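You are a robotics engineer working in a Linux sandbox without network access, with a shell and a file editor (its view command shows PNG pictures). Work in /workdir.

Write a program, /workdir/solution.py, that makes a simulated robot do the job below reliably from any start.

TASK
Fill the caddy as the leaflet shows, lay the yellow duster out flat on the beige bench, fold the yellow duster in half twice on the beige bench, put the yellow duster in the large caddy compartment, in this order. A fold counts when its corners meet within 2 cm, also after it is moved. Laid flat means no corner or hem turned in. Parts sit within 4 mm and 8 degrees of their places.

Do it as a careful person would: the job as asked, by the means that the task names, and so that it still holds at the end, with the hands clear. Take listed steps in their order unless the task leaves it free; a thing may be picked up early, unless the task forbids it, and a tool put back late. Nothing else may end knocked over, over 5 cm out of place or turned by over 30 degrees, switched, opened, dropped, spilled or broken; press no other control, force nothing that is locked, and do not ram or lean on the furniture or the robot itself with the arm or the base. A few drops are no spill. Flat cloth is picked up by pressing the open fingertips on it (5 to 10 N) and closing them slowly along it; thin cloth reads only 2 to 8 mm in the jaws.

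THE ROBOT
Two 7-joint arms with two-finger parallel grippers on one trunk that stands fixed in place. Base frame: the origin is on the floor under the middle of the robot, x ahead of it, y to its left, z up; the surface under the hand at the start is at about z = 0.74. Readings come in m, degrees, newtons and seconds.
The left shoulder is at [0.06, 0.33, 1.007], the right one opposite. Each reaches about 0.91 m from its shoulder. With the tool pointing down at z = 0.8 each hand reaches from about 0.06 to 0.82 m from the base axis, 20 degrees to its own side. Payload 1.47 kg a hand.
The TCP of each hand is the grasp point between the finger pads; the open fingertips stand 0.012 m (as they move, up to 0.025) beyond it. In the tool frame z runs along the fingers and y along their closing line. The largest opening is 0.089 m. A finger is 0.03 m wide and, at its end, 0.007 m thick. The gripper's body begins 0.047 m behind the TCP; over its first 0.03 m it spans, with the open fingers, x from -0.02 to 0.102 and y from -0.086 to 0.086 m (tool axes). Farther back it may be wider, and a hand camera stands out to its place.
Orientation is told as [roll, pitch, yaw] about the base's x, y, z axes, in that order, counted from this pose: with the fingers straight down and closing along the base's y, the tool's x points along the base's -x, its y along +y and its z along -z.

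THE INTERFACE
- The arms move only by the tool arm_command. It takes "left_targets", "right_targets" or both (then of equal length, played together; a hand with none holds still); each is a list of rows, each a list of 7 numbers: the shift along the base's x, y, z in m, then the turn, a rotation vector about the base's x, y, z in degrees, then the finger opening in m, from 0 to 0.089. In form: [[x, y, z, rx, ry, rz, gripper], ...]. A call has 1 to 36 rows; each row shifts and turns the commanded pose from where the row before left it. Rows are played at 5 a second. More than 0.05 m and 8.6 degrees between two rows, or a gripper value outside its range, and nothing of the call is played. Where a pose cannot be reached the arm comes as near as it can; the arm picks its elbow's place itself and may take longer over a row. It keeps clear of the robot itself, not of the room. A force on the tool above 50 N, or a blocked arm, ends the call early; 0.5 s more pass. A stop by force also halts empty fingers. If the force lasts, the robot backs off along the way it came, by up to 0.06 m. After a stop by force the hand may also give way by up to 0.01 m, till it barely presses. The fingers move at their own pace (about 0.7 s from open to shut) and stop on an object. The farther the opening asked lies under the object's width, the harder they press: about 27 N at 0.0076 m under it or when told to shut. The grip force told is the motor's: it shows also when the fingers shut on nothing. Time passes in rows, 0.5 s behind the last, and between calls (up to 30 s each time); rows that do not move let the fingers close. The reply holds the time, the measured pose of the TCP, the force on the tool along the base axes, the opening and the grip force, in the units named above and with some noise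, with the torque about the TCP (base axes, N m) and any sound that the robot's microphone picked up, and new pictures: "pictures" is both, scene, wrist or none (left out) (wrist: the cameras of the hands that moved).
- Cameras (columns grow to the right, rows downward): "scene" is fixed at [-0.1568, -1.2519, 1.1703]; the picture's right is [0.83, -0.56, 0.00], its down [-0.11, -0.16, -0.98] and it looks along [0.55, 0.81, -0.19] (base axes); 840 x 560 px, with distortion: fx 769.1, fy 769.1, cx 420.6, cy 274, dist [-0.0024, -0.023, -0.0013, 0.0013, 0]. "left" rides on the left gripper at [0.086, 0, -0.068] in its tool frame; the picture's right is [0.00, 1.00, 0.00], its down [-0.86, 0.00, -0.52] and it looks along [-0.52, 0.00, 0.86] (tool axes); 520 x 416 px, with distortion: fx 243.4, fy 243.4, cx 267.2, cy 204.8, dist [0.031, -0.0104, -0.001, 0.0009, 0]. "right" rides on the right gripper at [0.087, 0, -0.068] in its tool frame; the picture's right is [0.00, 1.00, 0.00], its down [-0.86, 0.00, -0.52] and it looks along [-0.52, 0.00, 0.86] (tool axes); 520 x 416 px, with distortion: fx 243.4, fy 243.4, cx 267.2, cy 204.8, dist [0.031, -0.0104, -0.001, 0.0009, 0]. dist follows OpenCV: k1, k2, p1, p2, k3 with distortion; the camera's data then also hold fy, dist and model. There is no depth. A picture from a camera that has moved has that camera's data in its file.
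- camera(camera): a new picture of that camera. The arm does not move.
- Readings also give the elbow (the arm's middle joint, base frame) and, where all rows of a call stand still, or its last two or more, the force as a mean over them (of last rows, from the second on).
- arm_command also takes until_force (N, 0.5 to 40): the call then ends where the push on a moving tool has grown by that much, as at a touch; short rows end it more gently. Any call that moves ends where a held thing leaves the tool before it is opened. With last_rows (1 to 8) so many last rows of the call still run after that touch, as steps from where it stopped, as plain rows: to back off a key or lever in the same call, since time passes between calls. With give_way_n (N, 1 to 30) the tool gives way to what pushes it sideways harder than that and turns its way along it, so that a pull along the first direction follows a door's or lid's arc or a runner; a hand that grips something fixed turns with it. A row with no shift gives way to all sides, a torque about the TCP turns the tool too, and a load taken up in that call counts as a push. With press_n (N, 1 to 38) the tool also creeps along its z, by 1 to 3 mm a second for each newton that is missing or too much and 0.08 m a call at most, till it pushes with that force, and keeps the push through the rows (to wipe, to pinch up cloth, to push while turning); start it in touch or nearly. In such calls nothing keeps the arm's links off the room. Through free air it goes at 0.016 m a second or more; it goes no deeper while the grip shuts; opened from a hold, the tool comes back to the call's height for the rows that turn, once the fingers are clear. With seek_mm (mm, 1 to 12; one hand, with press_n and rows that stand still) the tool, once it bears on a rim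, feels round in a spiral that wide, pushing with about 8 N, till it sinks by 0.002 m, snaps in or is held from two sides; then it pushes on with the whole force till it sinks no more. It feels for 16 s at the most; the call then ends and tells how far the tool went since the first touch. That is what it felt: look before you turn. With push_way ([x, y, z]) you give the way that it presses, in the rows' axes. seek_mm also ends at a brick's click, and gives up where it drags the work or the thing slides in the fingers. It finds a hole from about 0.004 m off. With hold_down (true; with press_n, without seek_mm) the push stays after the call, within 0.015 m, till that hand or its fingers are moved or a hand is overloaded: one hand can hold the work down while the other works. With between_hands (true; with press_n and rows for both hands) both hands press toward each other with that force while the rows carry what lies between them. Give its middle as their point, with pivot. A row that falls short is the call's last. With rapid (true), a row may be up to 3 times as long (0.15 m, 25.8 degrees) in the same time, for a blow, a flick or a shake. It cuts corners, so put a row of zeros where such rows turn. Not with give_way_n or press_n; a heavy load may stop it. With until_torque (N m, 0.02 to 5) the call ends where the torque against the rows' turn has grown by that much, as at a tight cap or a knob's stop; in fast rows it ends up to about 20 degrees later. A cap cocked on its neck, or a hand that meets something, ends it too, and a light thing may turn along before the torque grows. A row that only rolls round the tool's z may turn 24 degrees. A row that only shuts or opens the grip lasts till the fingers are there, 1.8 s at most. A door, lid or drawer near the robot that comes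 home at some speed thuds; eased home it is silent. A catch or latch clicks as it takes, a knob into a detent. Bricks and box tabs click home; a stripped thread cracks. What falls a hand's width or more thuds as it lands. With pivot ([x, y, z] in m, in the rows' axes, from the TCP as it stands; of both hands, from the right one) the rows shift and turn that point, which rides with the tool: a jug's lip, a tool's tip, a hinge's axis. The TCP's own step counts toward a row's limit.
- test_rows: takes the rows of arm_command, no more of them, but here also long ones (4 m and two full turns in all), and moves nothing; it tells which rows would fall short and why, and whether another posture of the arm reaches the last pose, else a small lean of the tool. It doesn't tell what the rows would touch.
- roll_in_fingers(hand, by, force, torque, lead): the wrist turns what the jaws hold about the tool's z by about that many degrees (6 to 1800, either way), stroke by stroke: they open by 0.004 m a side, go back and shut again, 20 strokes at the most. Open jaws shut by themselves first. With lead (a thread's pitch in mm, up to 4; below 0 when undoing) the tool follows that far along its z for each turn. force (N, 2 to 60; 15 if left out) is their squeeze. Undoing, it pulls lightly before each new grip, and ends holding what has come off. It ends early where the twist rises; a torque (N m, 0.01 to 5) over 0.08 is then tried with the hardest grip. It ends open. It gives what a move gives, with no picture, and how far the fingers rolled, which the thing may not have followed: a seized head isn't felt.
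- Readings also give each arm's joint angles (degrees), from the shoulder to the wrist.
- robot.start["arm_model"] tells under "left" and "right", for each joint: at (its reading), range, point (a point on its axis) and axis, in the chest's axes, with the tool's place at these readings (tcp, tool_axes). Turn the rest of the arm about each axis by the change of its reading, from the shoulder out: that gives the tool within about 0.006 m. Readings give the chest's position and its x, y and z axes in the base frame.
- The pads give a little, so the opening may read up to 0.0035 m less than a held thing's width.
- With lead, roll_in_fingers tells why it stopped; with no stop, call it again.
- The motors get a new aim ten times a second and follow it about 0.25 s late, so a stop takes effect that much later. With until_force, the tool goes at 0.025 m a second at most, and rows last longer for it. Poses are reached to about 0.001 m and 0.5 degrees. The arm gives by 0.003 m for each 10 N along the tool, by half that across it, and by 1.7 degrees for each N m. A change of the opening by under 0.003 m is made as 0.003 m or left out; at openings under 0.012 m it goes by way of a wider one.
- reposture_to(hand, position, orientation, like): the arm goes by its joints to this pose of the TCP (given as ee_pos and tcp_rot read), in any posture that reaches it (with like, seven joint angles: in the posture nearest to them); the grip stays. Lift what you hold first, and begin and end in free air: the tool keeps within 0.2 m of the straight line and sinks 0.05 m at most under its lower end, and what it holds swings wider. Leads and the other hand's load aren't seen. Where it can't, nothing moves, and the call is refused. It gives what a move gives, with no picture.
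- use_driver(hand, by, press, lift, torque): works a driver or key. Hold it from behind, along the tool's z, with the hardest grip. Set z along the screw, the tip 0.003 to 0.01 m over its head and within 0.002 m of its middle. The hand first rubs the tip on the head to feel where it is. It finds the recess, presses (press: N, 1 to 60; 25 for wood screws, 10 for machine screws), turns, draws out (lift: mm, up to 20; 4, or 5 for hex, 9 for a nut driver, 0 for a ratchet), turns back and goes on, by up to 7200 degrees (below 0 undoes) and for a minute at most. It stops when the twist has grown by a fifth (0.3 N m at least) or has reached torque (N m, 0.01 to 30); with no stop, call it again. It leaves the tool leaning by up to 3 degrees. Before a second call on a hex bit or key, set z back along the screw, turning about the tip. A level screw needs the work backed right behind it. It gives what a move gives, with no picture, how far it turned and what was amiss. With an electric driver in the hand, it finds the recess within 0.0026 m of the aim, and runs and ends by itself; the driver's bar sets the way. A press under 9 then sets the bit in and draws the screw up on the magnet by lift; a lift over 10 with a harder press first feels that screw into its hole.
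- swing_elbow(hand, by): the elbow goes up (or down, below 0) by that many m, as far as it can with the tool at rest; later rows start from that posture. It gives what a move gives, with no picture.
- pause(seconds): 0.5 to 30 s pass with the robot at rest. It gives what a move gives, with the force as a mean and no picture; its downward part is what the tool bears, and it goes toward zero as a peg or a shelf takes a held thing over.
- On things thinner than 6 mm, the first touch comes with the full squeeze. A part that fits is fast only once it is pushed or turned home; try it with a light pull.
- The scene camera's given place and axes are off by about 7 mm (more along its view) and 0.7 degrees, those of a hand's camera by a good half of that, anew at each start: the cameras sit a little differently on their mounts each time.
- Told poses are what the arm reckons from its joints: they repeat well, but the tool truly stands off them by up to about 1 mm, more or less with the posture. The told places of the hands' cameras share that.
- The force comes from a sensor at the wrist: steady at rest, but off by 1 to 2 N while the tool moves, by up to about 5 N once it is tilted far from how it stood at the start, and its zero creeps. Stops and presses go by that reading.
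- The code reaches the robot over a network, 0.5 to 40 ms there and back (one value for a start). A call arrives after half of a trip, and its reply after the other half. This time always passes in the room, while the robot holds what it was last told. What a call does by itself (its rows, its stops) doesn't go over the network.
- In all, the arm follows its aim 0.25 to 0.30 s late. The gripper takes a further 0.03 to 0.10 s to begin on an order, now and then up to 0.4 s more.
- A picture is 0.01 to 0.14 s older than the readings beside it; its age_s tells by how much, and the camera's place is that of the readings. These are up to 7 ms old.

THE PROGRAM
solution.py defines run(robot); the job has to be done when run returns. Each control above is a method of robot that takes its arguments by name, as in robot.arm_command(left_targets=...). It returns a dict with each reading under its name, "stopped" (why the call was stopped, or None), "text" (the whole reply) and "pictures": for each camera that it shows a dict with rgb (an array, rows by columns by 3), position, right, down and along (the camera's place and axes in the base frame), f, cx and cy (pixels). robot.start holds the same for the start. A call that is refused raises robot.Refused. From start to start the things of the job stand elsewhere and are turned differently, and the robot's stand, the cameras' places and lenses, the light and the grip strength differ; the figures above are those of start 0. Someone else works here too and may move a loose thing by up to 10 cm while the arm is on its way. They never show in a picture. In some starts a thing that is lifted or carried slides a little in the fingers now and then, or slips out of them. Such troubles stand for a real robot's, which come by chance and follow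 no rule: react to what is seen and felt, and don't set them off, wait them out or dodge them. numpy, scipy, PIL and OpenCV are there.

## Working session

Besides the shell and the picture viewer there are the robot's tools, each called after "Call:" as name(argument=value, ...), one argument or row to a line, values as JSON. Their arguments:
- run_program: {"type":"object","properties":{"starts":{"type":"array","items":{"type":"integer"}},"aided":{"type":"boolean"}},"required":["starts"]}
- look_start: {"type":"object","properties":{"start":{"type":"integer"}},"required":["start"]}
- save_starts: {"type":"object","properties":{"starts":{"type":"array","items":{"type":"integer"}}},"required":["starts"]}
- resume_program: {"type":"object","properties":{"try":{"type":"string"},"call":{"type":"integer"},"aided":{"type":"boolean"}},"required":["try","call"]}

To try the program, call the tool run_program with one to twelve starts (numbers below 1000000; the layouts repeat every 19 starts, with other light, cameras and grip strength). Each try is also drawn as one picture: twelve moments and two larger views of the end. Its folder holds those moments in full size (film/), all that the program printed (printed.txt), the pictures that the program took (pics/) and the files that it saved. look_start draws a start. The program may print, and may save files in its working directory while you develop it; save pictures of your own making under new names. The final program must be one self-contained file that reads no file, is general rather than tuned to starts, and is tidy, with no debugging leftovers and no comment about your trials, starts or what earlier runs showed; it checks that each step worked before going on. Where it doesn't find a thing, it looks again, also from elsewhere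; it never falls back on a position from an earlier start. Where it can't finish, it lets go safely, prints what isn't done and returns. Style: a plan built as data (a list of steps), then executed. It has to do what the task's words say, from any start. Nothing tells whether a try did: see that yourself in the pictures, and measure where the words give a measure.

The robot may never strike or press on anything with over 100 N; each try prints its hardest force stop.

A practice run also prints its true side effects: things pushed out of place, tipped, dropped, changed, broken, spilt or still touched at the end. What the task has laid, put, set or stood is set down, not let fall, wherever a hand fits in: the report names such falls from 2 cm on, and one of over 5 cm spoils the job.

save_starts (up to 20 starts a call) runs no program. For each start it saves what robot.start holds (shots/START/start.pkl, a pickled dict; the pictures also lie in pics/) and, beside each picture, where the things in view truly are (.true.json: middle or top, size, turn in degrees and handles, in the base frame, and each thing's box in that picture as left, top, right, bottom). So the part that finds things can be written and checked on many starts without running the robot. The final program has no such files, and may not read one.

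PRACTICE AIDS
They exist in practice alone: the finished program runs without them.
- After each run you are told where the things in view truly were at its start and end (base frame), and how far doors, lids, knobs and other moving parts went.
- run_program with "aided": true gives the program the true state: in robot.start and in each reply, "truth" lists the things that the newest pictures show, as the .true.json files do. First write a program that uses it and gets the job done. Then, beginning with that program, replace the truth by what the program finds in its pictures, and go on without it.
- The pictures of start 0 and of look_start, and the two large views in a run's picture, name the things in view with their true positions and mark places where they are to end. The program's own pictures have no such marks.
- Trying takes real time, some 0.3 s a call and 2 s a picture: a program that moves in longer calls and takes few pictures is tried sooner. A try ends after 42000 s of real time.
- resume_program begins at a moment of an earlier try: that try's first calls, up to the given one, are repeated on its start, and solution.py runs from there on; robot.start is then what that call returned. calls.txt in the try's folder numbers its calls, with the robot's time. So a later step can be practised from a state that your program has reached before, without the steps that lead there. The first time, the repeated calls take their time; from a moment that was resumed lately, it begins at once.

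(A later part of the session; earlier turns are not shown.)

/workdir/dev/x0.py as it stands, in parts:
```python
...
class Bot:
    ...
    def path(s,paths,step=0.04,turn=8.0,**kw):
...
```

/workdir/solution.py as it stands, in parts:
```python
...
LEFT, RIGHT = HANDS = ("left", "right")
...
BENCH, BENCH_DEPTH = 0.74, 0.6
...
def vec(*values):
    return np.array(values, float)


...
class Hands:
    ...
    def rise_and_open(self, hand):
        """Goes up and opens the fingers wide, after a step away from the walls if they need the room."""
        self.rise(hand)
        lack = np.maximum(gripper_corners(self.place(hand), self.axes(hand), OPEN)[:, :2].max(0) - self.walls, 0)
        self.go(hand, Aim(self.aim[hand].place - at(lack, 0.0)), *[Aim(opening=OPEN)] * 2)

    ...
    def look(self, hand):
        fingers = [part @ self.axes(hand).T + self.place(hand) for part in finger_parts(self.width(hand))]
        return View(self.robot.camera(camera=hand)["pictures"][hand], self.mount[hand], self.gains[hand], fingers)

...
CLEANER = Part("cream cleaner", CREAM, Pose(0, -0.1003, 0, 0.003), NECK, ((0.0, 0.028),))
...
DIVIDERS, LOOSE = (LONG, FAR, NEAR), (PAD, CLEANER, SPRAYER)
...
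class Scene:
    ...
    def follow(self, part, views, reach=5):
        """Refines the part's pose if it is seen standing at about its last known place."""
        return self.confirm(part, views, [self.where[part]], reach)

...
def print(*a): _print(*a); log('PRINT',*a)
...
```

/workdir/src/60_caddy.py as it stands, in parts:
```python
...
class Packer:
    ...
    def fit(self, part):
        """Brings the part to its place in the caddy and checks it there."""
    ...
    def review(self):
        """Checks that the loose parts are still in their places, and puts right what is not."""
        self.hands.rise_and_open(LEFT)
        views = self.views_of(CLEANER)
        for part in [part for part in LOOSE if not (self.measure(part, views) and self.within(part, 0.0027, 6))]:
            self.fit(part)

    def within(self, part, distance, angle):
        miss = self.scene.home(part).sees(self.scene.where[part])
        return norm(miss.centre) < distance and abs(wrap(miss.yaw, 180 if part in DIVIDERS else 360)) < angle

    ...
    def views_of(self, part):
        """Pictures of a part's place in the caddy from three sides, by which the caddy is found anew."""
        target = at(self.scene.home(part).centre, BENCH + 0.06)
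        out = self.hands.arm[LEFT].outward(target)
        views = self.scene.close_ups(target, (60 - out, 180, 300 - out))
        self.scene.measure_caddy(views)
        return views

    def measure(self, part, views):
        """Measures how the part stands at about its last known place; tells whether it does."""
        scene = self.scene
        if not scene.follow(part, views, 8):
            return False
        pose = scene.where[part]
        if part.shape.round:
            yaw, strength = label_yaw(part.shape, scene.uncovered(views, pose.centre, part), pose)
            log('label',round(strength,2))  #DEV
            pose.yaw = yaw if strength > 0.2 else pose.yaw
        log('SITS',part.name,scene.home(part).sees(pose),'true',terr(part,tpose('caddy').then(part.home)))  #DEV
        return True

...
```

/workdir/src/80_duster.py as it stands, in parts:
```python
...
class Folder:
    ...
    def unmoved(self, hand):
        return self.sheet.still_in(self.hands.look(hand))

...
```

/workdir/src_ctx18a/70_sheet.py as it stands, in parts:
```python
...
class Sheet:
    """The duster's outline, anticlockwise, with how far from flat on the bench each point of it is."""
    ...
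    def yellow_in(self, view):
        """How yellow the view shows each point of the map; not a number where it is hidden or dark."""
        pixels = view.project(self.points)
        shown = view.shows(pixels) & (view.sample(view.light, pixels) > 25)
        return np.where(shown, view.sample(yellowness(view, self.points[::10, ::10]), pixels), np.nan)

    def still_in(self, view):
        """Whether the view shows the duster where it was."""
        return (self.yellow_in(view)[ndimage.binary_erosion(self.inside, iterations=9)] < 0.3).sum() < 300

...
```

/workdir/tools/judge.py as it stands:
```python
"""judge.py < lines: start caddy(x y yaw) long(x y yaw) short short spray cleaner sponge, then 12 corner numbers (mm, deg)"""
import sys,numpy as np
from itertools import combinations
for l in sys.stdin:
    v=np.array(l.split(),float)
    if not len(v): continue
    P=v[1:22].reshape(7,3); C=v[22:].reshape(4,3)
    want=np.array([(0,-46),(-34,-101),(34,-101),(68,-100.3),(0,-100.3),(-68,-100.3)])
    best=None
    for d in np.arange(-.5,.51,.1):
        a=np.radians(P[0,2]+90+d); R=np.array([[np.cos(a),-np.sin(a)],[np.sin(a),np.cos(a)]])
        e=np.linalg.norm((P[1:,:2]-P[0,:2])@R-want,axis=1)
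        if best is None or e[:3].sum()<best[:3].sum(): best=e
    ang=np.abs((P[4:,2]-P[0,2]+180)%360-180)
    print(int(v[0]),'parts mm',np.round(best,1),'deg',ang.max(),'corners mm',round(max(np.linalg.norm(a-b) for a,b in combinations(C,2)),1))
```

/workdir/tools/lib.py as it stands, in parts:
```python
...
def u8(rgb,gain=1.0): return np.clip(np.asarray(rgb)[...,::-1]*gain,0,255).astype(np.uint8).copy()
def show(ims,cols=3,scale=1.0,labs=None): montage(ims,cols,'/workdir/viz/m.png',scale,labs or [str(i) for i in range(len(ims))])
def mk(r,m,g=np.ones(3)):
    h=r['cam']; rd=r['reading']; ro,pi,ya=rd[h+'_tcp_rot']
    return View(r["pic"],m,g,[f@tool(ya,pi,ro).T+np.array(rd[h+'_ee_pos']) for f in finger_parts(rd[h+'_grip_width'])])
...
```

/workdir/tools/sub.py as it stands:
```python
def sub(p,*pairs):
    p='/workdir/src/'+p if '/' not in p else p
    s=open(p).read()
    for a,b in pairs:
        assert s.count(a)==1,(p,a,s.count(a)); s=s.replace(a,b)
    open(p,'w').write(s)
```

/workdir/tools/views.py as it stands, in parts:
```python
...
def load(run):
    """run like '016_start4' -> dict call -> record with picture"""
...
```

```bash
cd /workdir && awk '/SLIDE right \(463.2/,/TAKE/' runs/104_start562/log.txt | grep -v "look_from\|park" | sed 's/ T\[.*w0/ w0/' | cut -c1-150 | head -50; grep -n "def still_in" -A14 src/70_sheet.py
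```

```text
SLIDE right (463.2,2.0,4.87) (458.3,0.0,0.00) -85.13280898698603
  #398 634s/814 travel<hover<slide r:[0.4635 0.001 0.8957] [ -0.1  0.1 -85.1] F[-0.3 -0.4 0.1] w0.0887 j[38, 14, 2, 112, 0, 54, -55]
  #399 635s/815 grip<hover<slide r:[0.4631 0.0019 0.8957] [ -0.1  0.1 -85.1] F[-0.4 -0.5 0. ] w0.0887 j[38, 14, 2, 111, 0, 54, -55]
  #400 camera right unmoved<hover<slide
  #401 636s/816 rise_and_open<see<bring_to_edge l:[0.3899 0.3302 1.057 ] [  0.3  -0.1 -180. ] F[ 0.5 -0.4 0.3] w0.0887 j[-1, -29, 1, 129, 1, 80, -1]
SEE 0.521 0.0035 [306. 151. 306. 153.] curl 1 blunt 3.9 ruf 0 open 0.52 top 0.747 gaps [4, 304, 6, 302, 307, 299] at [0.456 0.075] z [0, -1, 0, 2]
CURL [0, -1, -3, 1] ([0, 0, 0, 0], 0.52)
SIDE (310.7,-11.2,4.86) 0.3059 0.0194
SLIDE right (463.3,1.8,4.86) (458.3,0.0,0.00) -85.1409924916054
  #417 664s/836 travel<hover<slide r:[0.4632 0.0035 0.8962] [ 0.2  0. -85.2] F[-0.4 -0.1 0.4] w0.0887 j[38, 14, 2, 111, -1, 54, -55]
  #418 665s/837 grip<hover<slide r:[0.4633 0.0019 0.896 ] [ 0.2  0. -85.2] F[-0.4 -0.4 -0.1] w0.0887 j[38, 14, 2, 112, -1, 54, -55]
  #419 camera right unmoved<hover<slide
  #420 667s/838 rise_and_open<see<bring_to_edge l:[0.3899 0.3302 1.0567] [ 0.2  0. 179.8] F[ 0.3 -0.1 0.4] w0.0887 j[0, -29, 0, 129, 0, 80, 0]
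SEE 0.521 0.0033 [306. 151. 306. 153.] curl 1 blunt 3.6 ruf 0 open 0.52 top 0.747 gaps [4, 304, 6, 302, 307, 299] at [0.456 0.075] z [0, -1, 0, 2]
CURL [0, -1, -3, 1] ([0, 0, 0, 0], 0.52)
SIDE (310.8,-11.2,4.84) 0.306 0.0193
SLIDE right (463.4,1.8,4.84) (458.3,0.0,0.00) -85.15562388455247
  #436 694s/858 travel<hover<slide r:[0.4641 0.0004 0.8968] [ -0.1  0. -85. ] F[-0.3 -0.1 -0.1] w0.0887 j[38, 14, 2, 111, 0, 55, -55]
  #437 696s/859 grip<hover<slide r:[0.4637 0.0014 0.8954] [ -0.1  0. -85. ] F[-0.5 -0.3 0. ] w0.0887 j[38, 14, 2, 111, 0, 55, -55]
  #438 camera right unmoved<hover<slide
  #439 698s/861 slide<bring_to_edge<take_side r:[0.4636 0.0023 0.761 ] [ -0.1  0. -85. ] F[-0.6 -0.1 0. ] w0.0887 j[37, 28, 2, 116, -2, 36, -54]
  #440 700s/867 slide<bring_to_edge<take_side r:[0.4639 0.0029 0.7543] [ 0.  0. -85.] F[-1.4 -0.8 3.9] w0.0887 j[37, 29, 2, 116, -2, 35, -54]
  #441 702s/877 slide<bring_to_edge<take_side r:[0.4634 0.0028 0.7544] [ 0.  0. -85.] F[ 0.3 -0.2 2.9] w0.0887 j[37, 29, 2, 116, -2, 35, -54]
  #442 704s/885 slide<bring_to_edge<take_side r:[0.4583 0.0002 0.7545] [ 0.1  0.3 -89.9] F[ 0.4 -0.4 2.6] w0.0887 j[38, 28, 2, 118, -1, 34, -50]
  #443 705s/887 slide<bring_to_edge<take_side r:[ 0.4576 -0.0005 0.8329] [ 0.1  0.3 -90. ] F[-0.2 -0.2 0.1] w0.0887 j[37, 19, 2, 117, -1, 44, -50]
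  #444 706s/888 rise_and_open<see<bring_to_edge l:[0.3901 0.33  1.0566] [ -0.2 -0.1 179.8] F[0.3 0. 0.4] w0.0887 j[0, -29, 0, 129, 0, 80, 0]
SEE 0.517 0.0042 [303. 151. 306. 152.] curl 1 blunt 4.7 ruf 0 open 0.53 top 0.748 gaps [4, 304, 6, 301, 307, 298] at [0.457 0.073] z [-1, -2, 0, 2]
CURL [0, -3, -6, 1] ([0, -1, -1, 0], 0.53)
SIDE (306.7,-1.9,0.41) 0.3044 0.0234
  #459 camera scene peek<take_side<quarter
PEEK edge open 0.53 top 0.748 gaps [4, 304, 6, 301, 307, 298] [[-153, 1, -1], [-150, -1, -2], [154, 0, 0], [148, -1, 2]]
  #460 733s/908 travel<hover<take_side l:[0.3269 0.0138 0.8623] [-30.  -0.4 90.5] F[0. 0.2 0.5] w0.0887 j[59, -7, -1, 149, -52, 33, 11]
  #461 734s/909 grip<hover<take_side l:[0.3268 0.0139 0.8623] [-30.1  0.1 90.5] F[-0.1 0.2 0.5] w0.0887 j[58, -7, -1, 149, -53, 32, 12]
  #462 camera left unmoved<hover<take_side
  #463 736s/912 take_side<quarter<execute l:[0.3502 0.015 0.7437] [-30.1  0.1 90.6] F[0.1 0.2 0.4] w0.0887 j[55, 17, -4, 142, -85, 22, 42]
  #464 740s/925 take_side<quarter<execute l:[0.3178 0.0143 0.7706] [-39.9  0.  90.2] F[0.1 0.5 0.7] w0.0027 j[61, 10, 1, 147, -89, 35, 53]
TAKE 0.0027 27.4
70:    def still_in(self, view):
71-        """Whether the view shows the duster where it was."""
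72-        return (self.yellow_in(view)[ndimage.binary_erosion(self.inside, iterations=9)] < 0.3).sum() < 300
73-
74-    def ruffled(self, way=AHEAD, reach=1.0):
75-        """The area of thin shadows, as a turned-in hem or corner throws, within reach of the corner that way."""
76-        inner, depths = ndimage.binary_erosion(self.inside, iterations=9), []
77-        nearest = tuple(ndimage.distance_transform_edt(~ndimage.binary_erosion(self.inside, iterations=5),
78-                                                       return_distances=False, return_indices=True))
79-        for view in self.views:
80-            pixels = view.project(self.points + UP * 0.005)
81-            light = ndimage.gaussian_filter(np.log(view.sample(view.light, pixels) + 1)[nearest], 1.5)
82-            depths.append(np.where(view.shows(pixels), ndimage.black_tophat(light, 17), 0))
83-        shadows = self.points[inner & (np.median(depths, 0) > 0.05)]
84-        return (np.linalg.norm(shadows - self.corner(way), axis=1) < reach).sum() * 1e-6
```

```bash
cd /workdir && sed -n 1,69p src/70_sheet.py; cat > /tmp/v.py <<'E'
import sys; sys.path.insert(0,'/workdir/tools')
from lib import *
ims=[u8(pickle.load(open('/workdir/runs/104_start562/v_%04d.pkl'%n,'rb'))['pic']['rgb']) for n in (400,438,462)]
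show(ims,3,0.8)
E
python /tmp/v.py; for f in runs/0[89]*/log.txt; do grep -A1 "camera .* unmoved" $f | grep -c " rise<see\| grip<see\|rise_and_open<see" | sed "s|^|${f:5:12} |"; done | grep -v " 0$"
```

```text
# ---------------------------------------------------------------- seeing the duster

SIDE = 0.3
STRIDE = 0.002
FAR_LEFT, NEAR_LEFT, NEAR_RIGHT, FAR_RIGHT = DIAGONALS = [heading(angle) for angle in range(45, 360, 90)]


def yellowness(view, bare):
    """For each pixel, from 0 on the bench to 1 on the duster; `bare` are points that mostly lie on bare bench."""
    warm, blue = view.smooth[..., :2].mean(2), view.smooth[..., 2]
    pixels = view.project(bare)
    tints = view.sample(blue / (warm + 1), pixels)[view.shows(pixels) & (view.sample(warm, pixels) > 50)]
    tints = tints[(tints > 0.55) & (tints < 1.0)]
    expected = warm * (np.median(tints) if len(tints) else 0.75)
    return np.clip((expected - blue) / (expected + 10) / 0.6, 0, 1)


def line_through(points):
    """The middle of the points, their line's direction from first to last, and how far they stray from it."""
    middle = points.mean(0)
    _, spreads, axes = np.linalg.svd(points - middle, full_matrices=False)
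    return middle, axes[0] * np.sign(axes[0] @ (points[-1] - points[0])), spreads[1] / math.sqrt(len(points))


def crossing(first, second):
    (start, along, _), (other, other_along, _) = first, second
    return start + along * (left_of(other_along) @ (other - start)) / (left_of(other_along) @ along)


@dataclass
class Pinch:
    """Where a hand's fingertips are, and the tool's yaw: the pleat between them runs along it."""
    point: np.ndarray
    yaw: float

    def moved(self, offset):
        return Pinch(self.point + offset, self.yaw)


class Sheet:
    """The duster's outline, anticlockwise, with how far from flat on the bench each point of it is."""

    def __init__(self, views, centre, z=BENCH + 0.001):
        self.views, self.points = views, grid(centre, (0.32, 0.36), 0.001, z)
        self.shares = [self.yellow_in(view) for view in views]
        least, most = (np.nan_to_num(pick.reduce(self.shares)) for pick in (np.fmin, np.fmax))
        labels, _ = ndimage.label(ndimage.binary_opening(least > 0.5, iterations=2))
        sizes = np.bincount(labels.ravel(), minlength=2)[1:]
        self.area = sizes.max() * 1e-6
        if self.area < 0.004:
            return
        self.inside = ndimage.binary_fill_holes(ndimage.binary_dilation(labels == 1 + sizes.argmax(), iterations=4)
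                                                & (least > 0.5))
        self.area, self.centre = self.inside.sum() * 1e-6, self.points[self.inside].mean(0)
        self.trace()
        around = self.outline + 0.004 * self.outward
        self.whole = (np.any([view.shows(view.project(around)) for view in views], 0).all()
                      and np.isfinite(self.beside(least, [0.004])).all())
        self.raised = np.clip(self.beside(most - least, np.arange(-0.002, 0.02, 0.001)), 0, 1).sum(1) * 0.001
        self.square_up()

    def yellow_in(self, view):
        """How yellow the view shows each point of the map; not a number where it is hidden or dark."""
        pixels = view.project(self.points)
        shown = view.shows(pixels) & (view.sample(view.light, pixels) > 25)
        return np.where(shown, view.sample(yellowness(view, self.points[::10, ::10]), pixels), np.nan)

090_start524 1
090_start526 1
090_start527 1
090_start528 1
090_start529 1
```

View /workdir/viz/m.png

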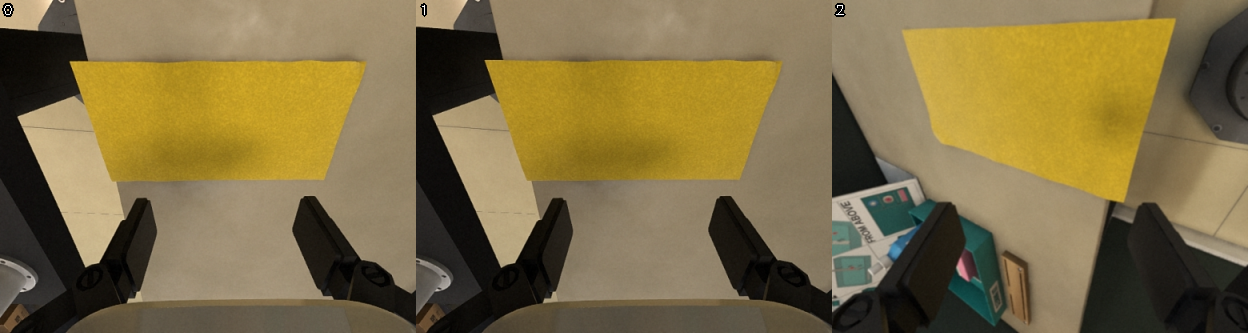

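```bash
cd /workdir && cat > /tmp/v.py <<'E'
import sys; sys.path.insert(0,'/workdir/tools')
from lib import *
r=pickle.load(open('/workdir/runs/104_start562/v_0400.pkl','rb')); v=mk(r,np.zeros(6))
s=Sheet([v],vec(0.46,0,BENCH)); print(np.round(s.corners[:,:2],3).tolist(),s.centre); print([t['own_corners'] for t in r['truth'] if 'duster' in t['name']])
E
python /tmp/v.py; python - <<'E'
import sys; sys.path.insert(0,'tools')
from sub import sub
sub('70_sheet.py',
('''    def still_in(self, view):
        """Whether the view shows the duster where it was."""
        return (self.yellow_in(view)[ndimage.binary_erosion(self.inside, iterations=9)] < 0.3).sum() < 300''',
'''    def still_in(self, view, margin):
        """Whether the view shows the duster where it was, within so many millimetres."""
        return (self.yellow_in(view)[ndimage.binary_erosion(self.inside, iterations=margin)] < 0.3).sum() < 300'''))
sub('80_duster.py',
('''        return self.sheet.still_in(self.hands.look(hand))''',
'''        """Whether the duster lies as last seen. The right camera, whose mount is not learnt, gets more leeway."""
        return self.sheet.still_in(self.hands.look(hand), 9 if hand == LEFT else 18)'''))
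sub('60_caddy.py',
('''        if not scene.follow(part, views, 8):
            return False''','''        if part not in scene.where or not scene.follow(part, views, 8):
            return False'''))
E
tools/final.sh; python tools/names.py; wc -l solution.py
```

```text
[[0.33, -0.082], [0.616, -0.054], [0.605, 0.086], [0.315, 0.061]] [0.4661 0.0029 0.741 ]
[[[0.304, 0.065, 0.741], [0.307, 0.063, 0.74], [0.61, 0.087, 0.741], [0.605, 0.085, 0.743]]]
2532 solution.py
unused []
lines 2532 long []
2532 solution.py
```

```bash
cd /workdir && python - <<'E'
import sys; sys.path.insert(0,'tools')
from sub import sub
sub('60_caddy.py',
('''        """Checks that the loose parts are still in their places, and puts right what is not."""
        self.hands.rise_and_open(LEFT)
        views = self.views_of(CLEANER)
        for part in [part for part in LOOSE if not (self.measure(part, views) and self.within(part, 0.0027, 6))]:
            self.fit(part)
''','''        """Checks that the loose parts are still in their places; puts right what is not, and checks again."""
        self.hands.rise_and_open(LEFT)
        for _ in range(2):
            views = self.views_of(CLEANER)
            astray = [part for part in LOOSE if not (self.measure(part, views) and self.within(part, 0.0027, 6))]
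            if not astray:
                return
            for part in astray:
                self.fit(part)
'''))
E
tools/final.sh; python tools/names.py; cp solution.py solution_105.py; rm -rf src_ctx18b; cp -r src src_ctx18b
```

```text
2536 solution.py
unused []
lines 2536 long []
```

Call:
run_program(
  starts=[580,581,582,583,584,585,586,587,588,589],
)

```text
start 580: the program ran to its end; ended at 793 s after 460 calls; force stops 0; side effects: none; picture: runs/105_start580/film.png
truly, at the start (base frame, m): caddy middle [0.712, 0.426, 0.765], turned -92.0 degrees; long divider middle [0.544, 0.41, 0.765], turned -90.0 degrees; short divider middle [0.579, 0.476, 0.765], turned -90.0 degrees; short divider middle [0.579, 0.344, 0.765], turned -90.0 degrees; glass spray bottle middle [0.473, 0.32, 0.816], turned 35.0 degrees; cream cleaner bottle middle [0.521, 0.608, 0.811], turned 111.0 degrees; pink sponge middle [0.475, 0.416, 0.77], turned -88.0 degrees; yellow duster middle [0.682, -0.029, 0.755], its own corners [[0.761, 0.038, 0.741], [0.803, -0.065, 0.741], [0.58, -0.041, 0.741], [0.642, 0.094, 0.741]], 40% lying open; beige bench top [0.73, -0.28, 0.74], turned -90.0 degrees; large caddy compartment top [0.714, 0.48, 0.743], turned -92.0 degrees
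truly, at the end (base frame, m): caddy middle [0.711, 0.426, 0.765], turned -93.0 degrees; long divider middle [0.71, 0.38, 0.766], turned 178.0 degrees; short divider middle [0.672, 0.327, 0.766], turned -93.0 degrees; short divider middle [0.741, 0.323, 0.766], turned -92.0 degrees; glass spray bottle middle [0.775, 0.322, 0.82], turned -93.0 degrees; cream cleaner bottle middle [0.705, 0.326, 0.815], turned -92.0 degrees; pink sponge middle [0.638, 0.329, 0.774], turned -93.0 degrees; yellow duster middle [0.716, 0.484, 0.748], its own corners [[0.644, 0.557, 0.745], [0.646, 0.558, 0.748], [0.646, 0.558, 0.75], [0.65, 0.551, 0.754]], 27% lying open; beige bench top [0.73, -0.28, 0.74], turned -90.0 degrees; large caddy compartment top [0.713, 0.48, 0.743], turned -93.0 degrees
The job is done.

start 581: the program ran to its end; ended at 1245 s after 774 calls; force stops 0; side effects: none; picture: runs/105_start581/film.png
truly, at the start (base frame, m): caddy middle [0.62, 0.41, 0.765], turned -90.0 degrees; long divider middle [0.444, 0.41, 0.765], turned -90.0 degrees; short divider middle [0.479, 0.476, 0.765], turned -90.0 degrees; short divider middle [0.479, 0.344, 0.765], turned -90.0 degrees; glass spray bottle middle [0.387, 0.31, 0.816], turned -43.0 degrees; cream cleaner bottle middle [0.448, 0.591, 0.811], turned 69.0 degrees; pink sponge middle [0.396, 0.421, 0.77], turned -100.0 degrees; yellow duster middle [0.525, -0.057, 0.757], its own corners [[0.58, 0.012, 0.742], [0.641, -0.052, 0.743], [0.409, -0.121, 0.741], [0.492, 0.028, 0.752]], 37% lying open; beige bench top [0.63, -0.28, 0.74], turned -90.0 degrees; large caddy compartment top [0.62, 0.464, 0.743], turned -90.0 degrees
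truly, at the end (base frame, m): caddy middle [0.619, 0.412, 0.765], turned -90.0 degrees; long divider middle [0.619, 0.366, 0.766], turned -180.0 degrees; short divider middle [0.585, 0.311, 0.766], turned 90.0 degrees; short divider middle [0.653, 0.311, 0.766], turned 90.0 degrees; glass spray bottle middle [0.688, 0.313, 0.82], turned -91.0 degrees; cream cleaner bottle middle [0.62, 0.312, 0.815], turned -92.0 degrees; pink sponge middle [0.552, 0.312, 0.774], turned -89.0 degrees; yellow duster middle [0.625, 0.473, 0.748], its own corners [[0.548, 0.537, 0.745], [0.552, 0.535, 0.758], [0.55, 0.538, 0.758], [0.553, 0.532, 0.753]], 27% lying open; beige bench top [0.63, -0.28, 0.74], turned -90.0 degrees; large caddy compartment top [0.619, 0.466, 0.743], turned -90.0 degrees
Looking again: the near short divider is not in the hand.
Looking again: the cream cleaner is not in the hand.
Looking again: the cream cleaner is not in the hand.
Looking again: the glass spray does not stand where it was put.
The job is done.

start 582: the program ran to its end; ended at 733 s after 466 calls; force stops 0; side effects: none; picture: runs/105_start582/film.png
truly, at the start (base frame, m): caddy middle [0.67, 0.36, 0.765], turned -90.0 degrees; long divider middle [0.494, 0.36, 0.765], turned -90.0 degrees; short divider middle [0.529, 0.426, 0.765], turned -90.0 degrees; short divider middle [0.529, 0.294, 0.765], turned -90.0 degrees; glass spray bottle middle [0.592, 0.572, 0.816], turned -27.0 degrees; cream cleaner bottle middle [0.42, 0.539, 0.811], turned -168.0 degrees; pink sponge middle [0.424, 0.184, 0.77], turned -71.0 degrees; yellow duster middle [0.63, -0.079, 0.755], its own corners [[0.724, -0.023, 0.741], [0.755, -0.11, 0.741], [0.509, -0.161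, 0.741], [0.584, 0.029, 0.741]], 39% lying open; beige bench top [0.68, -0.33, 0.74], turned -90.0 degrees; large caddy compartment top [0.67, 0.414, 0.743], turned -90.0 degrees; leaflet middle [0.884, 0.36, 0.873], turned -90.0 degrees
truly, at the end (base frame, m): caddy middle [0.671, 0.36, 0.765], turned -90.0 degrees; long divider middle [0.671, 0.314, 0.766], turned -180.0 degrees; short divider middle [0.637, 0.258, 0.766], turned 90.0 degrees; short divider middle [0.706, 0.259, 0.766], turned -90.0 degrees; glass spray bottle middle [0.74, 0.259, 0.82], turned -92.0 degrees; cream cleaner bottle middle [0.671, 0.261, 0.815], turned -92.0 degrees; pink sponge middle [0.604, 0.26, 0.774], turned -90.0 degrees; yellow duster middle [0.666, 0.417, 0.748], its own corners [[0.594, 0.491, 0.745], [0.598, 0.491, 0.747], [0.595, 0.486, 0.747], [0.632, 0.449, 0.745]], 27% lying open; beige bench top [0.68, -0.33, 0.74], turned -90.0 degrees; large caddy compartment top [0.671, 0.414, 0.743], turned -90.0 degrees
The job is done.

start 583: the program ran to its end; ended at 965 s after 636 calls; force stops 0; side effects: none; picture: runs/105_start583/film.png
truly, at the start (base frame, m): caddy middle [0.57, 0.46, 0.765], turned -90.0 degrees; long divider middle [0.394, 0.46, 0.765], turned -90.0 degrees; short divider middle [0.429, 0.526, 0.765], turned -90.0 degrees; short divider middle [0.429, 0.394, 0.765], turned -90.0 degrees; glass spray bottle middle [0.332, 0.345, 0.816], turned 164.0 degrees; cream cleaner bottle middle [0.338, 0.617, 0.811], turned -140.0 degrees; pink sponge middle [0.333, 0.425, 0.77], turned 161.0 degrees; yellow duster middle [0.463, 0.045, 0.755], its own corners [[0.538, 0.106, 0.746], [0.581, 0.006, 0.741], [0.338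, 0.015, 0.741], [0.434, 0.155, 0.741]], 39% lying open; beige bench top [0.58, -0.23, 0.74], turned -90.0 degrees; large caddy compartment top [0.57, 0.514, 0.743], turned -90.0 degrees
truly, at the end (base frame, m): caddy middle [0.571, 0.461, 0.765], turned -90.0 degrees; long divider middle [0.571, 0.414, 0.766], turned 180.0 degrees; short divider middle [0.537, 0.359, 0.766], turned -90.0 degrees; short divider middle [0.605, 0.36, 0.766], turned -90.0 degrees; glass spray bottle middle [0.639, 0.361, 0.82], turned -87.0 degrees; cream cleaner bottle middle [0.57, 0.362, 0.815], turned -90.0 degrees; pink sponge middle [0.504, 0.36, 0.774], turned -90.0 degrees; yellow duster middle [0.57, 0.517, 0.748], its own corners [[0.5, 0.588, 0.748], [0.503, 0.591, 0.749], [0.5, 0.587, 0.75], [0.5, 0.584, 0.745]], 27% lying open; beige bench top [0.58, -0.23, 0.74], turned -90.0 degrees; large caddy compartment top [0.571, 0.515, 0.743], turned -90.0 degrees
Looking again: the cream cleaner does not stand where it was put.
Looking again: the glass spray does not stand where it was put.
The job is done.

start 584: the program ran to its end; ended at 932 s after 587 calls; force stops 0; side effects: none; picture: runs/105_start584/film.png
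truly, at the start (base frame, m): caddy middle [0.52, 0.46, 0.765], turned -90.0 degrees; long divider middle [0.344, 0.46, 0.765], turned -90.0 degrees; short divider middle [0.379, 0.526, 0.765], turned -90.0 degrees; short divider middle [0.379, 0.394, 0.765], turned -90.0 degrees; glass spray bottle middle [0.273, 0.223, 0.816], turned -165.0 degrees; cream cleaner bottle middle [0.338, 0.665, 0.811], turned -159.0 degrees; pink sponge middle [0.282, 0.423, 0.77], turned 104.0 degrees; yellow duster middle [0.482, 0.012, 0.755], its own corners [[0.55, 0.06, 0.743], [0.588, -0.022, 0.741], [0.362, -0.095, 0.744], [0.442, 0.159, 0.741]], 44% lying open; beige bench top [0.53, -0.23, 0.74], turned -90.0 degrees; large caddy compartment top [0.52, 0.514, 0.743], turned -90.0 degrees; leaflet middle [0.734, 0.46, 0.873], turned -90.0 degrees
truly, at the end (base frame, m): caddy middle [0.52, 0.461, 0.765], turned -90.0 degrees; long divider middle [0.52, 0.414, 0.766], turned 180.0 degrees; short divider middle [0.486, 0.359, 0.766], turned -90.0 degrees; short divider middle [0.553, 0.36, 0.766], turned -90.0 degrees; glass spray bottle middle [0.587, 0.361, 0.82], turned -92.0 degrees; cream cleaner bottle middle [0.52, 0.361, 0.815], turned -94.0 degrees; pink sponge middle [0.452, 0.361, 0.774], turned -90.0 degrees; yellow duster middle [0.518, 0.518, 0.748], its own corners [[0.449, 0.589, 0.753], [0.449, 0.591, 0.752], [0.448, 0.587, 0.748], [0.444, 0.585, 0.745]], 27% lying open; beige bench top [0.53, -0.23, 0.74], turned -90.0 degrees; large caddy compartment top [0.52, 0.515, 0.743], turned -90.0 degrees; leaflet middle [0.734, 0.46, 0.873], turned -90.0 degrees
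Looking again: the glass spray does not stand where it was put.
The job is done.

start 585: the program ran to its end; ended at 708 s after 438 calls; force stops 0; side effects: none; picture: runs/105_start585/film.png
truly, at the start (base frame, m): caddy middle [0.62, 0.41, 0.765], turned -90.0 degrees; long divider middle [0.444, 0.41, 0.765], turned -90.0 degrees; short divider middle [0.479, 0.476, 0.765], turned -90.0 degrees; short divider middle [0.479, 0.344, 0.765], turned -90.0 degrees; glass spray bottle middle [0.393, 0.277, 0.816], turned 11.0 degrees; cream cleaner bottle middle [0.452, 0.6, 0.811], turned 1.0 degrees; pink sponge middle [0.375, 0.453, 0.77], turned 114.0 degrees; yellow duster middle [0.498, -0.036, 0.755], its own corners [[0.552, 0.029, 0.745], [0.612, -0.047, 0.741], [0.406, -0.166, 0.741], [0.433, 0.078, 0.741]], 38% lying open; beige bench top [0.63, -0.28, 0.74], turned -90.0 degrees; large caddy compartment top [0.62, 0.464, 0.743], turned -90.0 degrees
truly, at the end (base frame, m): caddy middle [0.622, 0.411, 0.765], turned -90.0 degrees; long divider middle [0.623, 0.365, 0.766], turned -180.0 degrees; short divider middle [0.589, 0.31, 0.766], turned -90.0 degrees; short divider middle [0.657, 0.31, 0.766], turned 91.0 degrees; glass spray bottle middle [0.691, 0.312, 0.82], turned -92.0 degrees; cream cleaner bottle middle [0.623, 0.311, 0.815], turned -90.0 degrees; pink sponge middle [0.557, 0.311, 0.774], turned -89.0 degrees; yellow duster middle [0.624, 0.469, 0.748], its own corners [[0.547, 0.537, 0.745], [0.555, 0.533, 0.75], [0.551, 0.538, 0.748], [0.55, 0.532, 0.747]], 27% lying open; beige bench top [0.63, -0.28, 0.74], turned -90.0 degrees; large caddy compartment top [0.622, 0.465, 0.743], turned -90.0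 degrees
The job is done.

start 586: the program ran to its end; ended at 870 s after 546 calls; force stops 0; side effects: none; picture: runs/105_start586/film.png
truly, at the start (base frame, m): caddy middle [0.52, 0.51, 0.765], turned -90.0 degrees; long divider middle [0.344, 0.51, 0.765], turned -90.0 degrees; short divider middle [0.379, 0.576, 0.765], turned -90.0 degrees; short divider middle [0.379, 0.444, 0.765], turned -90.0 degrees; glass spray bottle middle [0.271, 0.252, 0.816], turned 86.0 degrees; cream cleaner bottle middle [0.278, 0.668, 0.811], turned -139.0 degrees; pink sponge middle [0.374, 0.703, 0.77], turned 97.0 degrees; yellow duster middle [0.469, 0.072, 0.756], its own corners [[0.544, 0.152, 0.741], [0.591, 0.053, 0.741], [0.354, 0.055, 0.743], [0.44, 0.182, 0.741]], 38% lying open; beige bench top [0.53, -0.18, 0.74], turned -90.0 degrees; large caddy compartment top [0.52, 0.564, 0.743], turned -90.0 degrees
truly, at the end (base frame, m): caddy middle [0.52, 0.511, 0.765], turned -90.0 degrees; long divider middle [0.52, 0.464, 0.766], turned -180.0 degrees; short divider middle [0.486, 0.409, 0.766], turned -90.0 degrees; short divider middle [0.554, 0.409, 0.766], turned -90.0 degrees; glass spray bottle middle [0.589, 0.41, 0.82], turned -90.0 degrees; cream cleaner bottle middle [0.52, 0.41, 0.815], turned -91.0 degrees; pink sponge middle [0.452, 0.409, 0.774], turned -90.0 degrees; yellow duster middle [0.517, 0.57, 0.748], its own corners [[0.437, 0.635, 0.745], [0.443, 0.626, 0.752], [0.44, 0.633, 0.751], [0.438, 0.632, 0.747]], 27% lying open; beige bench top [0.53, -0.18, 0.74], turned -90.0 degrees; large caddy compartment top [0.52, 0.565, 0.743], turned -90.0 degrees; folded blue t-shirt middle [0.38, -0.86, 0.771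], turned -89.0 degrees; folded blue t-shirt middle [0.39, -0.856, 0.75], turned -91.0 degrees; leaflet middle [0.734, 0.51, 0.873], turned -90.0 degrees
Looking again: the glass spray does not stand where it was put.
The job is done.

start 587: the program ran to its end; ended at 710 s after 446 calls; force stops 0; side effects: none; picture: runs/105_start587/film.png
truly, at the start (base frame, m): caddy middle [0.513, 0.381, 0.765], turned -91.0 degrees; long divider middle [0.344, 0.36, 0.765], turned -90.0 degrees; short divider middle [0.379, 0.426, 0.765], turned -90.0 degrees; short divider middle [0.379, 0.294, 0.765], turned -90.0 degrees; glass spray bottle middle [0.29, 0.2, 0.816], turned 93.0 degrees; cream cleaner bottle middle [0.281, 0.456, 0.811], turned 11.0 degrees; pink sponge middle [0.293, 0.306, 0.77], turned -90.0 degrees; yellow duster middle [0.421, -0.046, 0.754], its own corners [[0.487, 0.004, 0.741], [0.531, -0.066, 0.748], [0.316, -0.07, 0.741], [0.348, 0.083, 0.741]], 41% lying open; beige bench top [0.53, -0.33, 0.74], turned -90.0 degrees; large caddy compartment top [0.514, 0.435, 0.743], turned -91.0 degrees; leaflet middle [0.736, 0.365, 0.873], turned -90.0 degrees
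truly, at the end (base frame, m): caddy middle [0.513, 0.378, 0.765], turned -91.0 degrees; long divider middle [0.512, 0.332, 0.766], turned 179.0 degrees; short divider middle [0.477, 0.278, 0.766], turned 89.0 degrees; short divider middle [0.545, 0.276, 0.766], turned -91.0 degrees; glass spray bottle middle [0.577, 0.276, 0.82], turned -91.0 degrees; cream cleaner bottle middle [0.51, 0.276, 0.815], turned -90.0 degrees; pink sponge middle [0.442, 0.279, 0.774], turned -91.0 degrees; yellow duster middle [0.517, 0.434, 0.748], its own corners [[0.449, 0.505, 0.749], [0.45, 0.506, 0.748], [0.447, 0.51, 0.746], [0.446, 0.505, 0.745]], 27% lying open; beige bench top [0.53, -0.33, 0.74], turned -90.0 degrees; large caddy compartment top [0.514, 0.432, 0.743], turned -91.0 degrees; leaflet middle [0.736, 0.365, 0.873], turned -90.0 degrees
The job is done.

start 588: the program ran to its end; ended at 818 s after 488 calls; force stops 0; side effects: none; picture: runs/105_start588/film.png
truly, at the start (base frame, m): caddy middle [0.66, 0.4, 0.765], turned -88.0 degrees; long divider middle [0.494, 0.36, 0.765], turned -90.0 degrees; short divider middle [0.529, 0.426, 0.765], turned -90.0 degrees; short divider middle [0.529, 0.294, 0.765], turned -90.0 degrees; glass spray bottle middle [0.42, 0.34, 0.816], turned -147.0 degrees; cream cleaner bottle middle [0.502, 0.583, 0.811], turned 12.0 degrees; pink sponge middle [0.426, 0.461, 0.77], turned 109.0 degrees; yellow duster middle [0.647, -0.094, 0.753], its own corners [[0.719, -0.029, 0.741], [0.767, -0.117, 0.741], [0.55, -0.074, 0.741], [0.622, 0.025, 0.743]], 37% lying open; beige bench top [0.68, -0.33, 0.74], turned -90.0 degrees; large caddy compartment top [0.658, 0.454, 0.743], turned -88.0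 degrees
truly, at the end (base frame, m): caddy middle [0.661, 0.399, 0.765], turned -88.0 degrees; long divider middle [0.663, 0.354, 0.766], turned -177.0 degrees; short divider middle [0.631, 0.297, 0.766], turned 93.0 degrees; short divider middle [0.699, 0.299, 0.766], turned -88.0 degrees; glass spray bottle middle [0.733, 0.302, 0.82], turned -87.0 degrees; cream cleaner bottle middle [0.665, 0.299, 0.815], turned -87.0 degrees; pink sponge middle [0.598, 0.297, 0.774], turned -88.0 degrees; yellow duster middle [0.66, 0.458, 0.748], its own corners [[0.587, 0.525, 0.747], [0.588, 0.528, 0.748], [0.588, 0.525, 0.75], [0.586, 0.527, 0.745]], 26% lying open; beige bench top [0.68, -0.33, 0.74], turned -90.0 degrees; large caddy compartment top [0.659, 0.453, 0.743], turned -88.0 degrees
The job is done.

start 589: the program ran to its end; ended at 844 s after 501 calls; force stops 0; side effects: none; picture: runs/105_start589/film.png
truly, at the start (base frame, m): caddy middle [0.663, 0.256, 0.765], turned -90.0 degrees; long divider middle [0.494, 0.26, 0.765], turned -90.0 degrees; short divider middle [0.529, 0.326, 0.765], turned -90.0 degrees; short divider middle [0.529, 0.194, 0.765], turned -90.0 degrees; glass spray bottle middle [0.418, 0.305, 0.816], turned 104.0 degrees; cream cleaner bottle middle [0.545, 0.462, 0.811], turned -123.0 degrees; pink sponge middle [0.414, 0.115, 0.77], turned 27.0 degrees; yellow duster middle [0.604, -0.171, 0.756], its own corners [[0.657, -0.09, 0.742], [0.719, -0.166, 0.741], [0.494, -0.203, 0.741], [0.604, -0.07, 0.745]], 33% lying open; beige bench top [0.68, -0.43, 0.74], turned -90.0 degrees; large caddy compartment top [0.663, 0.31, 0.743], turned -90.0 degrees
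truly, at the end (base frame, m): caddy middle [0.664, 0.254, 0.765], turned -90.0 degrees; long divider middle [0.664, 0.208, 0.766], turned 0.0 degrees; short divider middle [0.63, 0.153, 0.766], turned -90.0 degrees; short divider middle [0.698, 0.153, 0.766], turned -90.0 degrees; glass spray bottle middle [0.732, 0.154, 0.82], turned -88.0 degrees; cream cleaner bottle middle [0.665, 0.156, 0.815], turned -93.0 degrees; pink sponge middle [0.598, 0.154, 0.774], turned -90.0 degrees; yellow duster middle [0.667, 0.311, 0.748], its own corners [[0.594, 0.381, 0.745], [0.599, 0.381, 0.753], [0.596, 0.384, 0.749], [0.594, 0.381, 0.748]], 26% lying open; beige bench top [0.68, -0.43, 0.74], turned -90.0 degrees; large caddy compartment top [0.664, 0.308, 0.743], turned -90.0 degrees
Looking again: the cream cleaner does not stand where it was put.
The job is done.
```

```bash
cd /workdir && python tools/judge.py <<'E'
580 711 426 -93 710 380 178 672 327 -93 741 323 -92 775 322 -93 705 326 -92 638 329 -93 644 557 745 646 558 748 646 558 750 650 551 754
581 619 412 -90 619 366 180 585 311 90 653 311 90 688 313 -91 620 312 -92 552 312 -89 548 537 745 552 535 758 550 538 758 553 532 753
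582 671 360 -90 671 314 180 637 258 90 706 259 -90 740 259 -92 671 261 -92 604 260 -90 594 491 745 598 491 747 595 486 747 632 449 745
583 571 461 -90 571 414 180 537 359 -90 605 360 -90 639 361 -87 570 362 -90 504 360 -90 500 588 748 503 591 749 500 587 750 500 584 745
584 520 461 -90 520 414 180 486 359 -90 553 360 -90 587 361 -92 520 361 -94 452 361 -90 449 589 753 449 591 752 448 587 748 444 585 745
585 622 411 -90 623 365 180 589 310 -90 657 310 91 691 312 -92 623 311 -90 557 311 -89 547 537 745 555 533 750 551 538 748 550 532 747
586 520 511 -90 520 464 180 486 409 -90 554 409 -90 589 410 -90 520 410 -91 452 409 -90 437 635 745 443 626 752 440 633 751 438 632 747
587 513 378 -91 512 332 179 477 278 89 545 276 -91 577 276 -91 510 276 -90 442 279 -91 449 505 749 450 506 748 447 510 746 446 505 745
588 661 399 -88 663 354 -177 631 297 93 699 299 -88 733 302 -87 665 299 -87 598 297 -88 587 525 747 588 528 748 588 525 750 586 527 745
589 664 254 -90 664 208 0 630 153 -90 698 153 -90 732 154 -88 665 156 -93 598 154 -90 594 381 745 599 381 753 596 384 749 594 381 748
E
for r in 088 089 091 093 096 104 105; do echo $r $(ls -d runs/${r}_* | wc -l) $(cat runs/${r}_*/printed.txt | grep -c "does not stand"); done
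awk '$1>255{printf "%s:%s%s ", $1, $2, substr($4,1,1)}' runs/105_start582/calls.txt; echo; ls runs/105_start582/pics | tail -70 | tr '\n' ' '
```

```text
580 parts mm [1.1 0.6 0.8 0.9 1.5 0.5] deg 1.0 corners mm 12.4
581 parts mm [0.  0.  0.  1.6 1.  1. ] deg 2.0 corners mm 13.7
582 parts mm [0.2 1.  0.5 1.2 1.4 0.8] deg 2.0 corners mm 56.6
583 parts mm [1.  1.  0.  0.3 1.6 1.2] deg 3.0 corners mm 8.6
584 parts mm [1.  1.3 0.5 0.8 0.6 0.5] deg 4.0 corners mm 10.5
585 parts mm [0.6 0.3 0.3 0.7 0.3 2.3] deg 2.0 corners mm 10.2
586 parts mm [1.  1.  1.  1.2 0.7 1.7] deg 1.0 corners mm 12.9
587 parts mm [0.  0.3 0.3 1.9 1.9 0.9] deg 1.0 corners mm 6.2
588 parts mm [1.  0.3 0.4 0.6 0.3 1.4] deg 1.0 corners mm 5.7
589 parts mm [0.  0.  0.  0.3 2.5 2. ] deg 3.0 corners mm 9.4
088 10 1
089 12 1
091 12 0
093 8 0
096 10 1
104 4 1
105 10 6
256:362.3a 257:362.3c 258:363.5a 259:363.5c 260:364.9a 261:365.7a 262:369.1a 263:370.6a 264:371.8a 265:372.9a 266:374.6r 267:375.5a 268:375.5c 269:376.5a 270:377.3a 271:382.6a 272:383.9a 273:384.9a 274:386.4a 275:388.7r 276:389.5a 277:389.5c 278:394.7r 279:395.4a 280:395.4c 281:396.8a 282:401.9r 283:402.7a 284:402.7c 285:405.5r 286:406.3a 287:406.3c 288:409.4r 289:410.1a 290:410.1c 291:411.8a 292:412.6r 293:414.4r 294:415.1a 295:415.1c 296:418.5r 297:419.2a 298:419.2c 299:422.6r 300:423.3a 301:423.3c 302:428.2r 303:429.0a 304:429.0c 305:434.1r 306:437.2r 307:437.2c 308:439.4a 309:446.6a 310:449.7a 311:452.6a 312:453.4a 313:460.6a 314:462.4a 315:465.5a 316:467.1a 317:468.5a 318:470.4a 319:473.9r 320:476.1r 321:476.8a 322:476.9c 323:480.3r 324:481.0a 325:481.0c 326:484.6r 327:485.4a 328:485.4c 329:490.6r 330:491.3a 331:491.4c 332:497.8r 333:501.4r 334:501.5c 335:503.5a 336:510.6a 337:518.4a 338:520.9a 339:523.2a 340:524.7a 341:526.4a 342:528.1a 343:531.5r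 344:533.1r 345:533.9a 346:533.9c 347:537.1r 348:537.8a 349:537.9c 350:541.0r 351:541.8a 352:541.8c 353:547.1r 354:547.9a 355:547.9c 356:553.2r 357:554.1a 358:554.2c 359:555.8a 360:557.9a 361:560.1a 362:566.6a 363:567.7a 364:569.4a 365:570.5a 366:571.3r 367:574.3r 368:575.1a 369:575.1c 370:578.5r 371:579.3a 372:579.3c 373:582.5r 374:583.3a 375:583.3c 376:588.5r 377:589.2a 378:589.2c 379:593.5r 380:594.5a 381:594.5c 382:596.5a 383:600.6a 384:606.0a 385:607.5a 386:609.1a 387:610.8a 388:612.6a 389:613.3r 390:616.3r 391:617.1a 392:617.1c 393:620.2r 394:621.0a 395:621.0c 396:624.1r 397:624.9a 398:624.9c 399:629.8r 400:630.6a 401:630.6c 402:632.8r 403:634.3a 404:634.3c 405:636.0a 406:637.0r 407:638.5a 408:638.5c 409:639.9a 410:641.6r 411:642.6a 412:642.6c 413:644.4a 414:646.5a 415:651.7a 416:652.8a 417:654.3a 418:655.4a 419:656.2r 420:657.7r 421:658.5a 422:658.5c 423:661.6r 424:662.4a 425:662.4c 426:665.2r 427:666.0a 428:666.0c 429:671.1r 430:671.9a 431:671.9c 432:676.0r 433:677.0a 434:677.0c 435:679.0a 436:683.1a 437:686.5a 438:688.5r 439:689.3a 440:689.3c 441:692.1a 442:697.3a 443:699.2a 444:700.8a 445:702.3a 446:704.8r 447:705.5a 448:705.6c 449:708.0r 450:708.7a 451:708.7c 452:712.9r 453:713.7a 454:713.7c 455:715.9a 456:720.3r 457:721.0a 458:721.1c 459:723.9r 460:724.6a 461:724.7c 462:727.8r 463:728.5a 464:728.5c 465:732.1r 466:732.9r 
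348_left.json 348_left.png 365_left.json 365_left.png 368_left.json 368_left.png 371_left.json 371_left.png 374_left.json 374_left.png 377_left.json 377_left.png 391_left.json 391_left.png 394_left.json 394_left.png 397_left.json 397_left.png 400_left.json 400_left.png 403_left.json 403_left.png 415_left.json 415_left.png 418_left.json 418_left.png 421_left.json 421_left.png 424_left.json 424_left.png 428_left.json 428_left.png 439_left.json 439_left.png 442_left.json 442_left.png 446_left.json 446_left.png 449_left.json 449_left.png 452_left.json 452_left.png 456_left.json 456_left.png 460_left.json 460_left.png 471_left.json 471_left.png 474_left.json 474_left.png 477_left.json 477_left.png 480_left.json 480_left.png 483_left.json 483_left.png 489_left.json 489_left.png 498_left.json 498_left.png 501_left.json 501_left.png 504_left.json 504_left.png 508_left.json 508_left.png 511_left.json 511_left.png 514_left.json 514_left.png 
```

```bash
cd /workdir && cat > solution.py <<'E'
def run(robot):
    pass
E
```

```text
(no output)
```

Call:
resume_program(
  try="105_start582",
  call=378,
)

```text
start 582: the program ran to its end; ended at 589 s after 0 calls; force stops 0; side effects: none; picture: runs/106_start582/film.png
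truly, at the start (base frame, m): caddy middle [0.67, 0.36, 0.765], turned -90.0 degrees; long divider middle [0.494, 0.36, 0.765], turned -90.0 degrees; short divider middle [0.529, 0.426, 0.765], turned -90.0 degrees; short divider middle [0.529, 0.294, 0.765], turned -90.0 degrees; glass spray bottle middle [0.592, 0.572, 0.816], turned -27.0 degrees; cream cleaner bottle middle [0.42, 0.539, 0.811], turned -168.0 degrees; pink sponge middle [0.424, 0.184, 0.77], turned -71.0 degrees; yellow duster middle [0.63, -0.079, 0.755], its own corners [[0.724, -0.023, 0.741], [0.755, -0.11, 0.741], [0.509, -0.161, 0.741], [0.584, 0.029, 0.741]], 39% lying open; beige bench top [0.68, -0.33, 0.74], turned -90.0 degrees; large caddy compartment top [0.67, 0.414, 0.743], turned -90.0 degrees; leaflet middle [0.884, 0.36, 0.873], turned -90.0 degrees
truly, at the end (base frame, m): caddy middle [0.671, 0.36, 0.765], turned -90.0 degrees; long divider middle [0.671, 0.314, 0.766], turned -180.0 degrees; short divider middle [0.637, 0.258, 0.766], turned 90.0 degrees; short divider middle [0.706, 0.259, 0.766], turned -90.0 degrees; glass spray bottle middle [0.74, 0.259, 0.82], turned -92.0 degrees; cream cleaner bottle middle [0.671, 0.261, 0.815], turned -92.0 degrees; pink sponge middle [0.604, 0.26, 0.774], turned -90.0 degrees; yellow duster middle [0.508, -0.017, 0.742], its own corners [[0.661, 0.055, 0.741], [0.36, 0.055, 0.742], [0.356, 0.054, 0.74], [0.622, 0.011, 0.741]], 51% lying open; beige bench top [0.68, -0.33, 0.74], turned -90.0 degrees
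```

Call:
resume_program(
  try="105_start582",
  call=431,
)

```text
start 582: the program ran to its end; ended at 672 s after 0 calls; force stops 0; side effects: none; picture: runs/107_start582/film.png
truly, at the start (base frame, m): caddy middle [0.67, 0.36, 0.765], turned -90.0 degrees; long divider middle [0.494, 0.36, 0.765], turned -90.0 degrees; short divider middle [0.529, 0.426, 0.765], turned -90.0 degrees; short divider middle [0.529, 0.294, 0.765], turned -90.0 degrees; glass spray bottle middle [0.592, 0.572, 0.816], turned -27.0 degrees; cream cleaner bottle middle [0.42, 0.539, 0.811], turned -168.0 degrees; pink sponge middle [0.424, 0.184, 0.77], turned -71.0 degrees; yellow duster middle [0.63, -0.079, 0.755], its own corners [[0.724, -0.023, 0.741], [0.755, -0.11, 0.741], [0.509, -0.161, 0.741], [0.584, 0.029, 0.741]], 39% lying open; beige bench top [0.68, -0.33, 0.74], turned -90.0 degrees; large caddy compartment top [0.67, 0.414, 0.743], turned -90.0 degrees; leaflet middle [0.884, 0.36, 0.873], turned -90.0 degrees
truly, at the end (base frame, m): caddy middle [0.671, 0.36, 0.765], turned -90.0 degrees; long divider middle [0.671, 0.314, 0.766], turned -180.0 degrees; short divider middle [0.637, 0.258, 0.766], turned 90.0 degrees; short divider middle [0.706, 0.259, 0.766], turned -90.0 degrees; glass spray bottle middle [0.74, 0.259, 0.82], turned -92.0 degrees; cream cleaner bottle middle [0.671, 0.261, 0.815], turned -92.0 degrees; pink sponge middle [0.604, 0.26, 0.774], turned -90.0 degrees; yellow duster middle [0.429, -0.038, 0.745], its own corners [[0.36, 0.037, 0.741], [0.357, 0.035, 0.742], [0.355, 0.032, 0.742], [0.403, -0.004, 0.741]], 26% lying open; beige bench top [0.68, -0.33, 0.74], turned -90.0 degrees
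```

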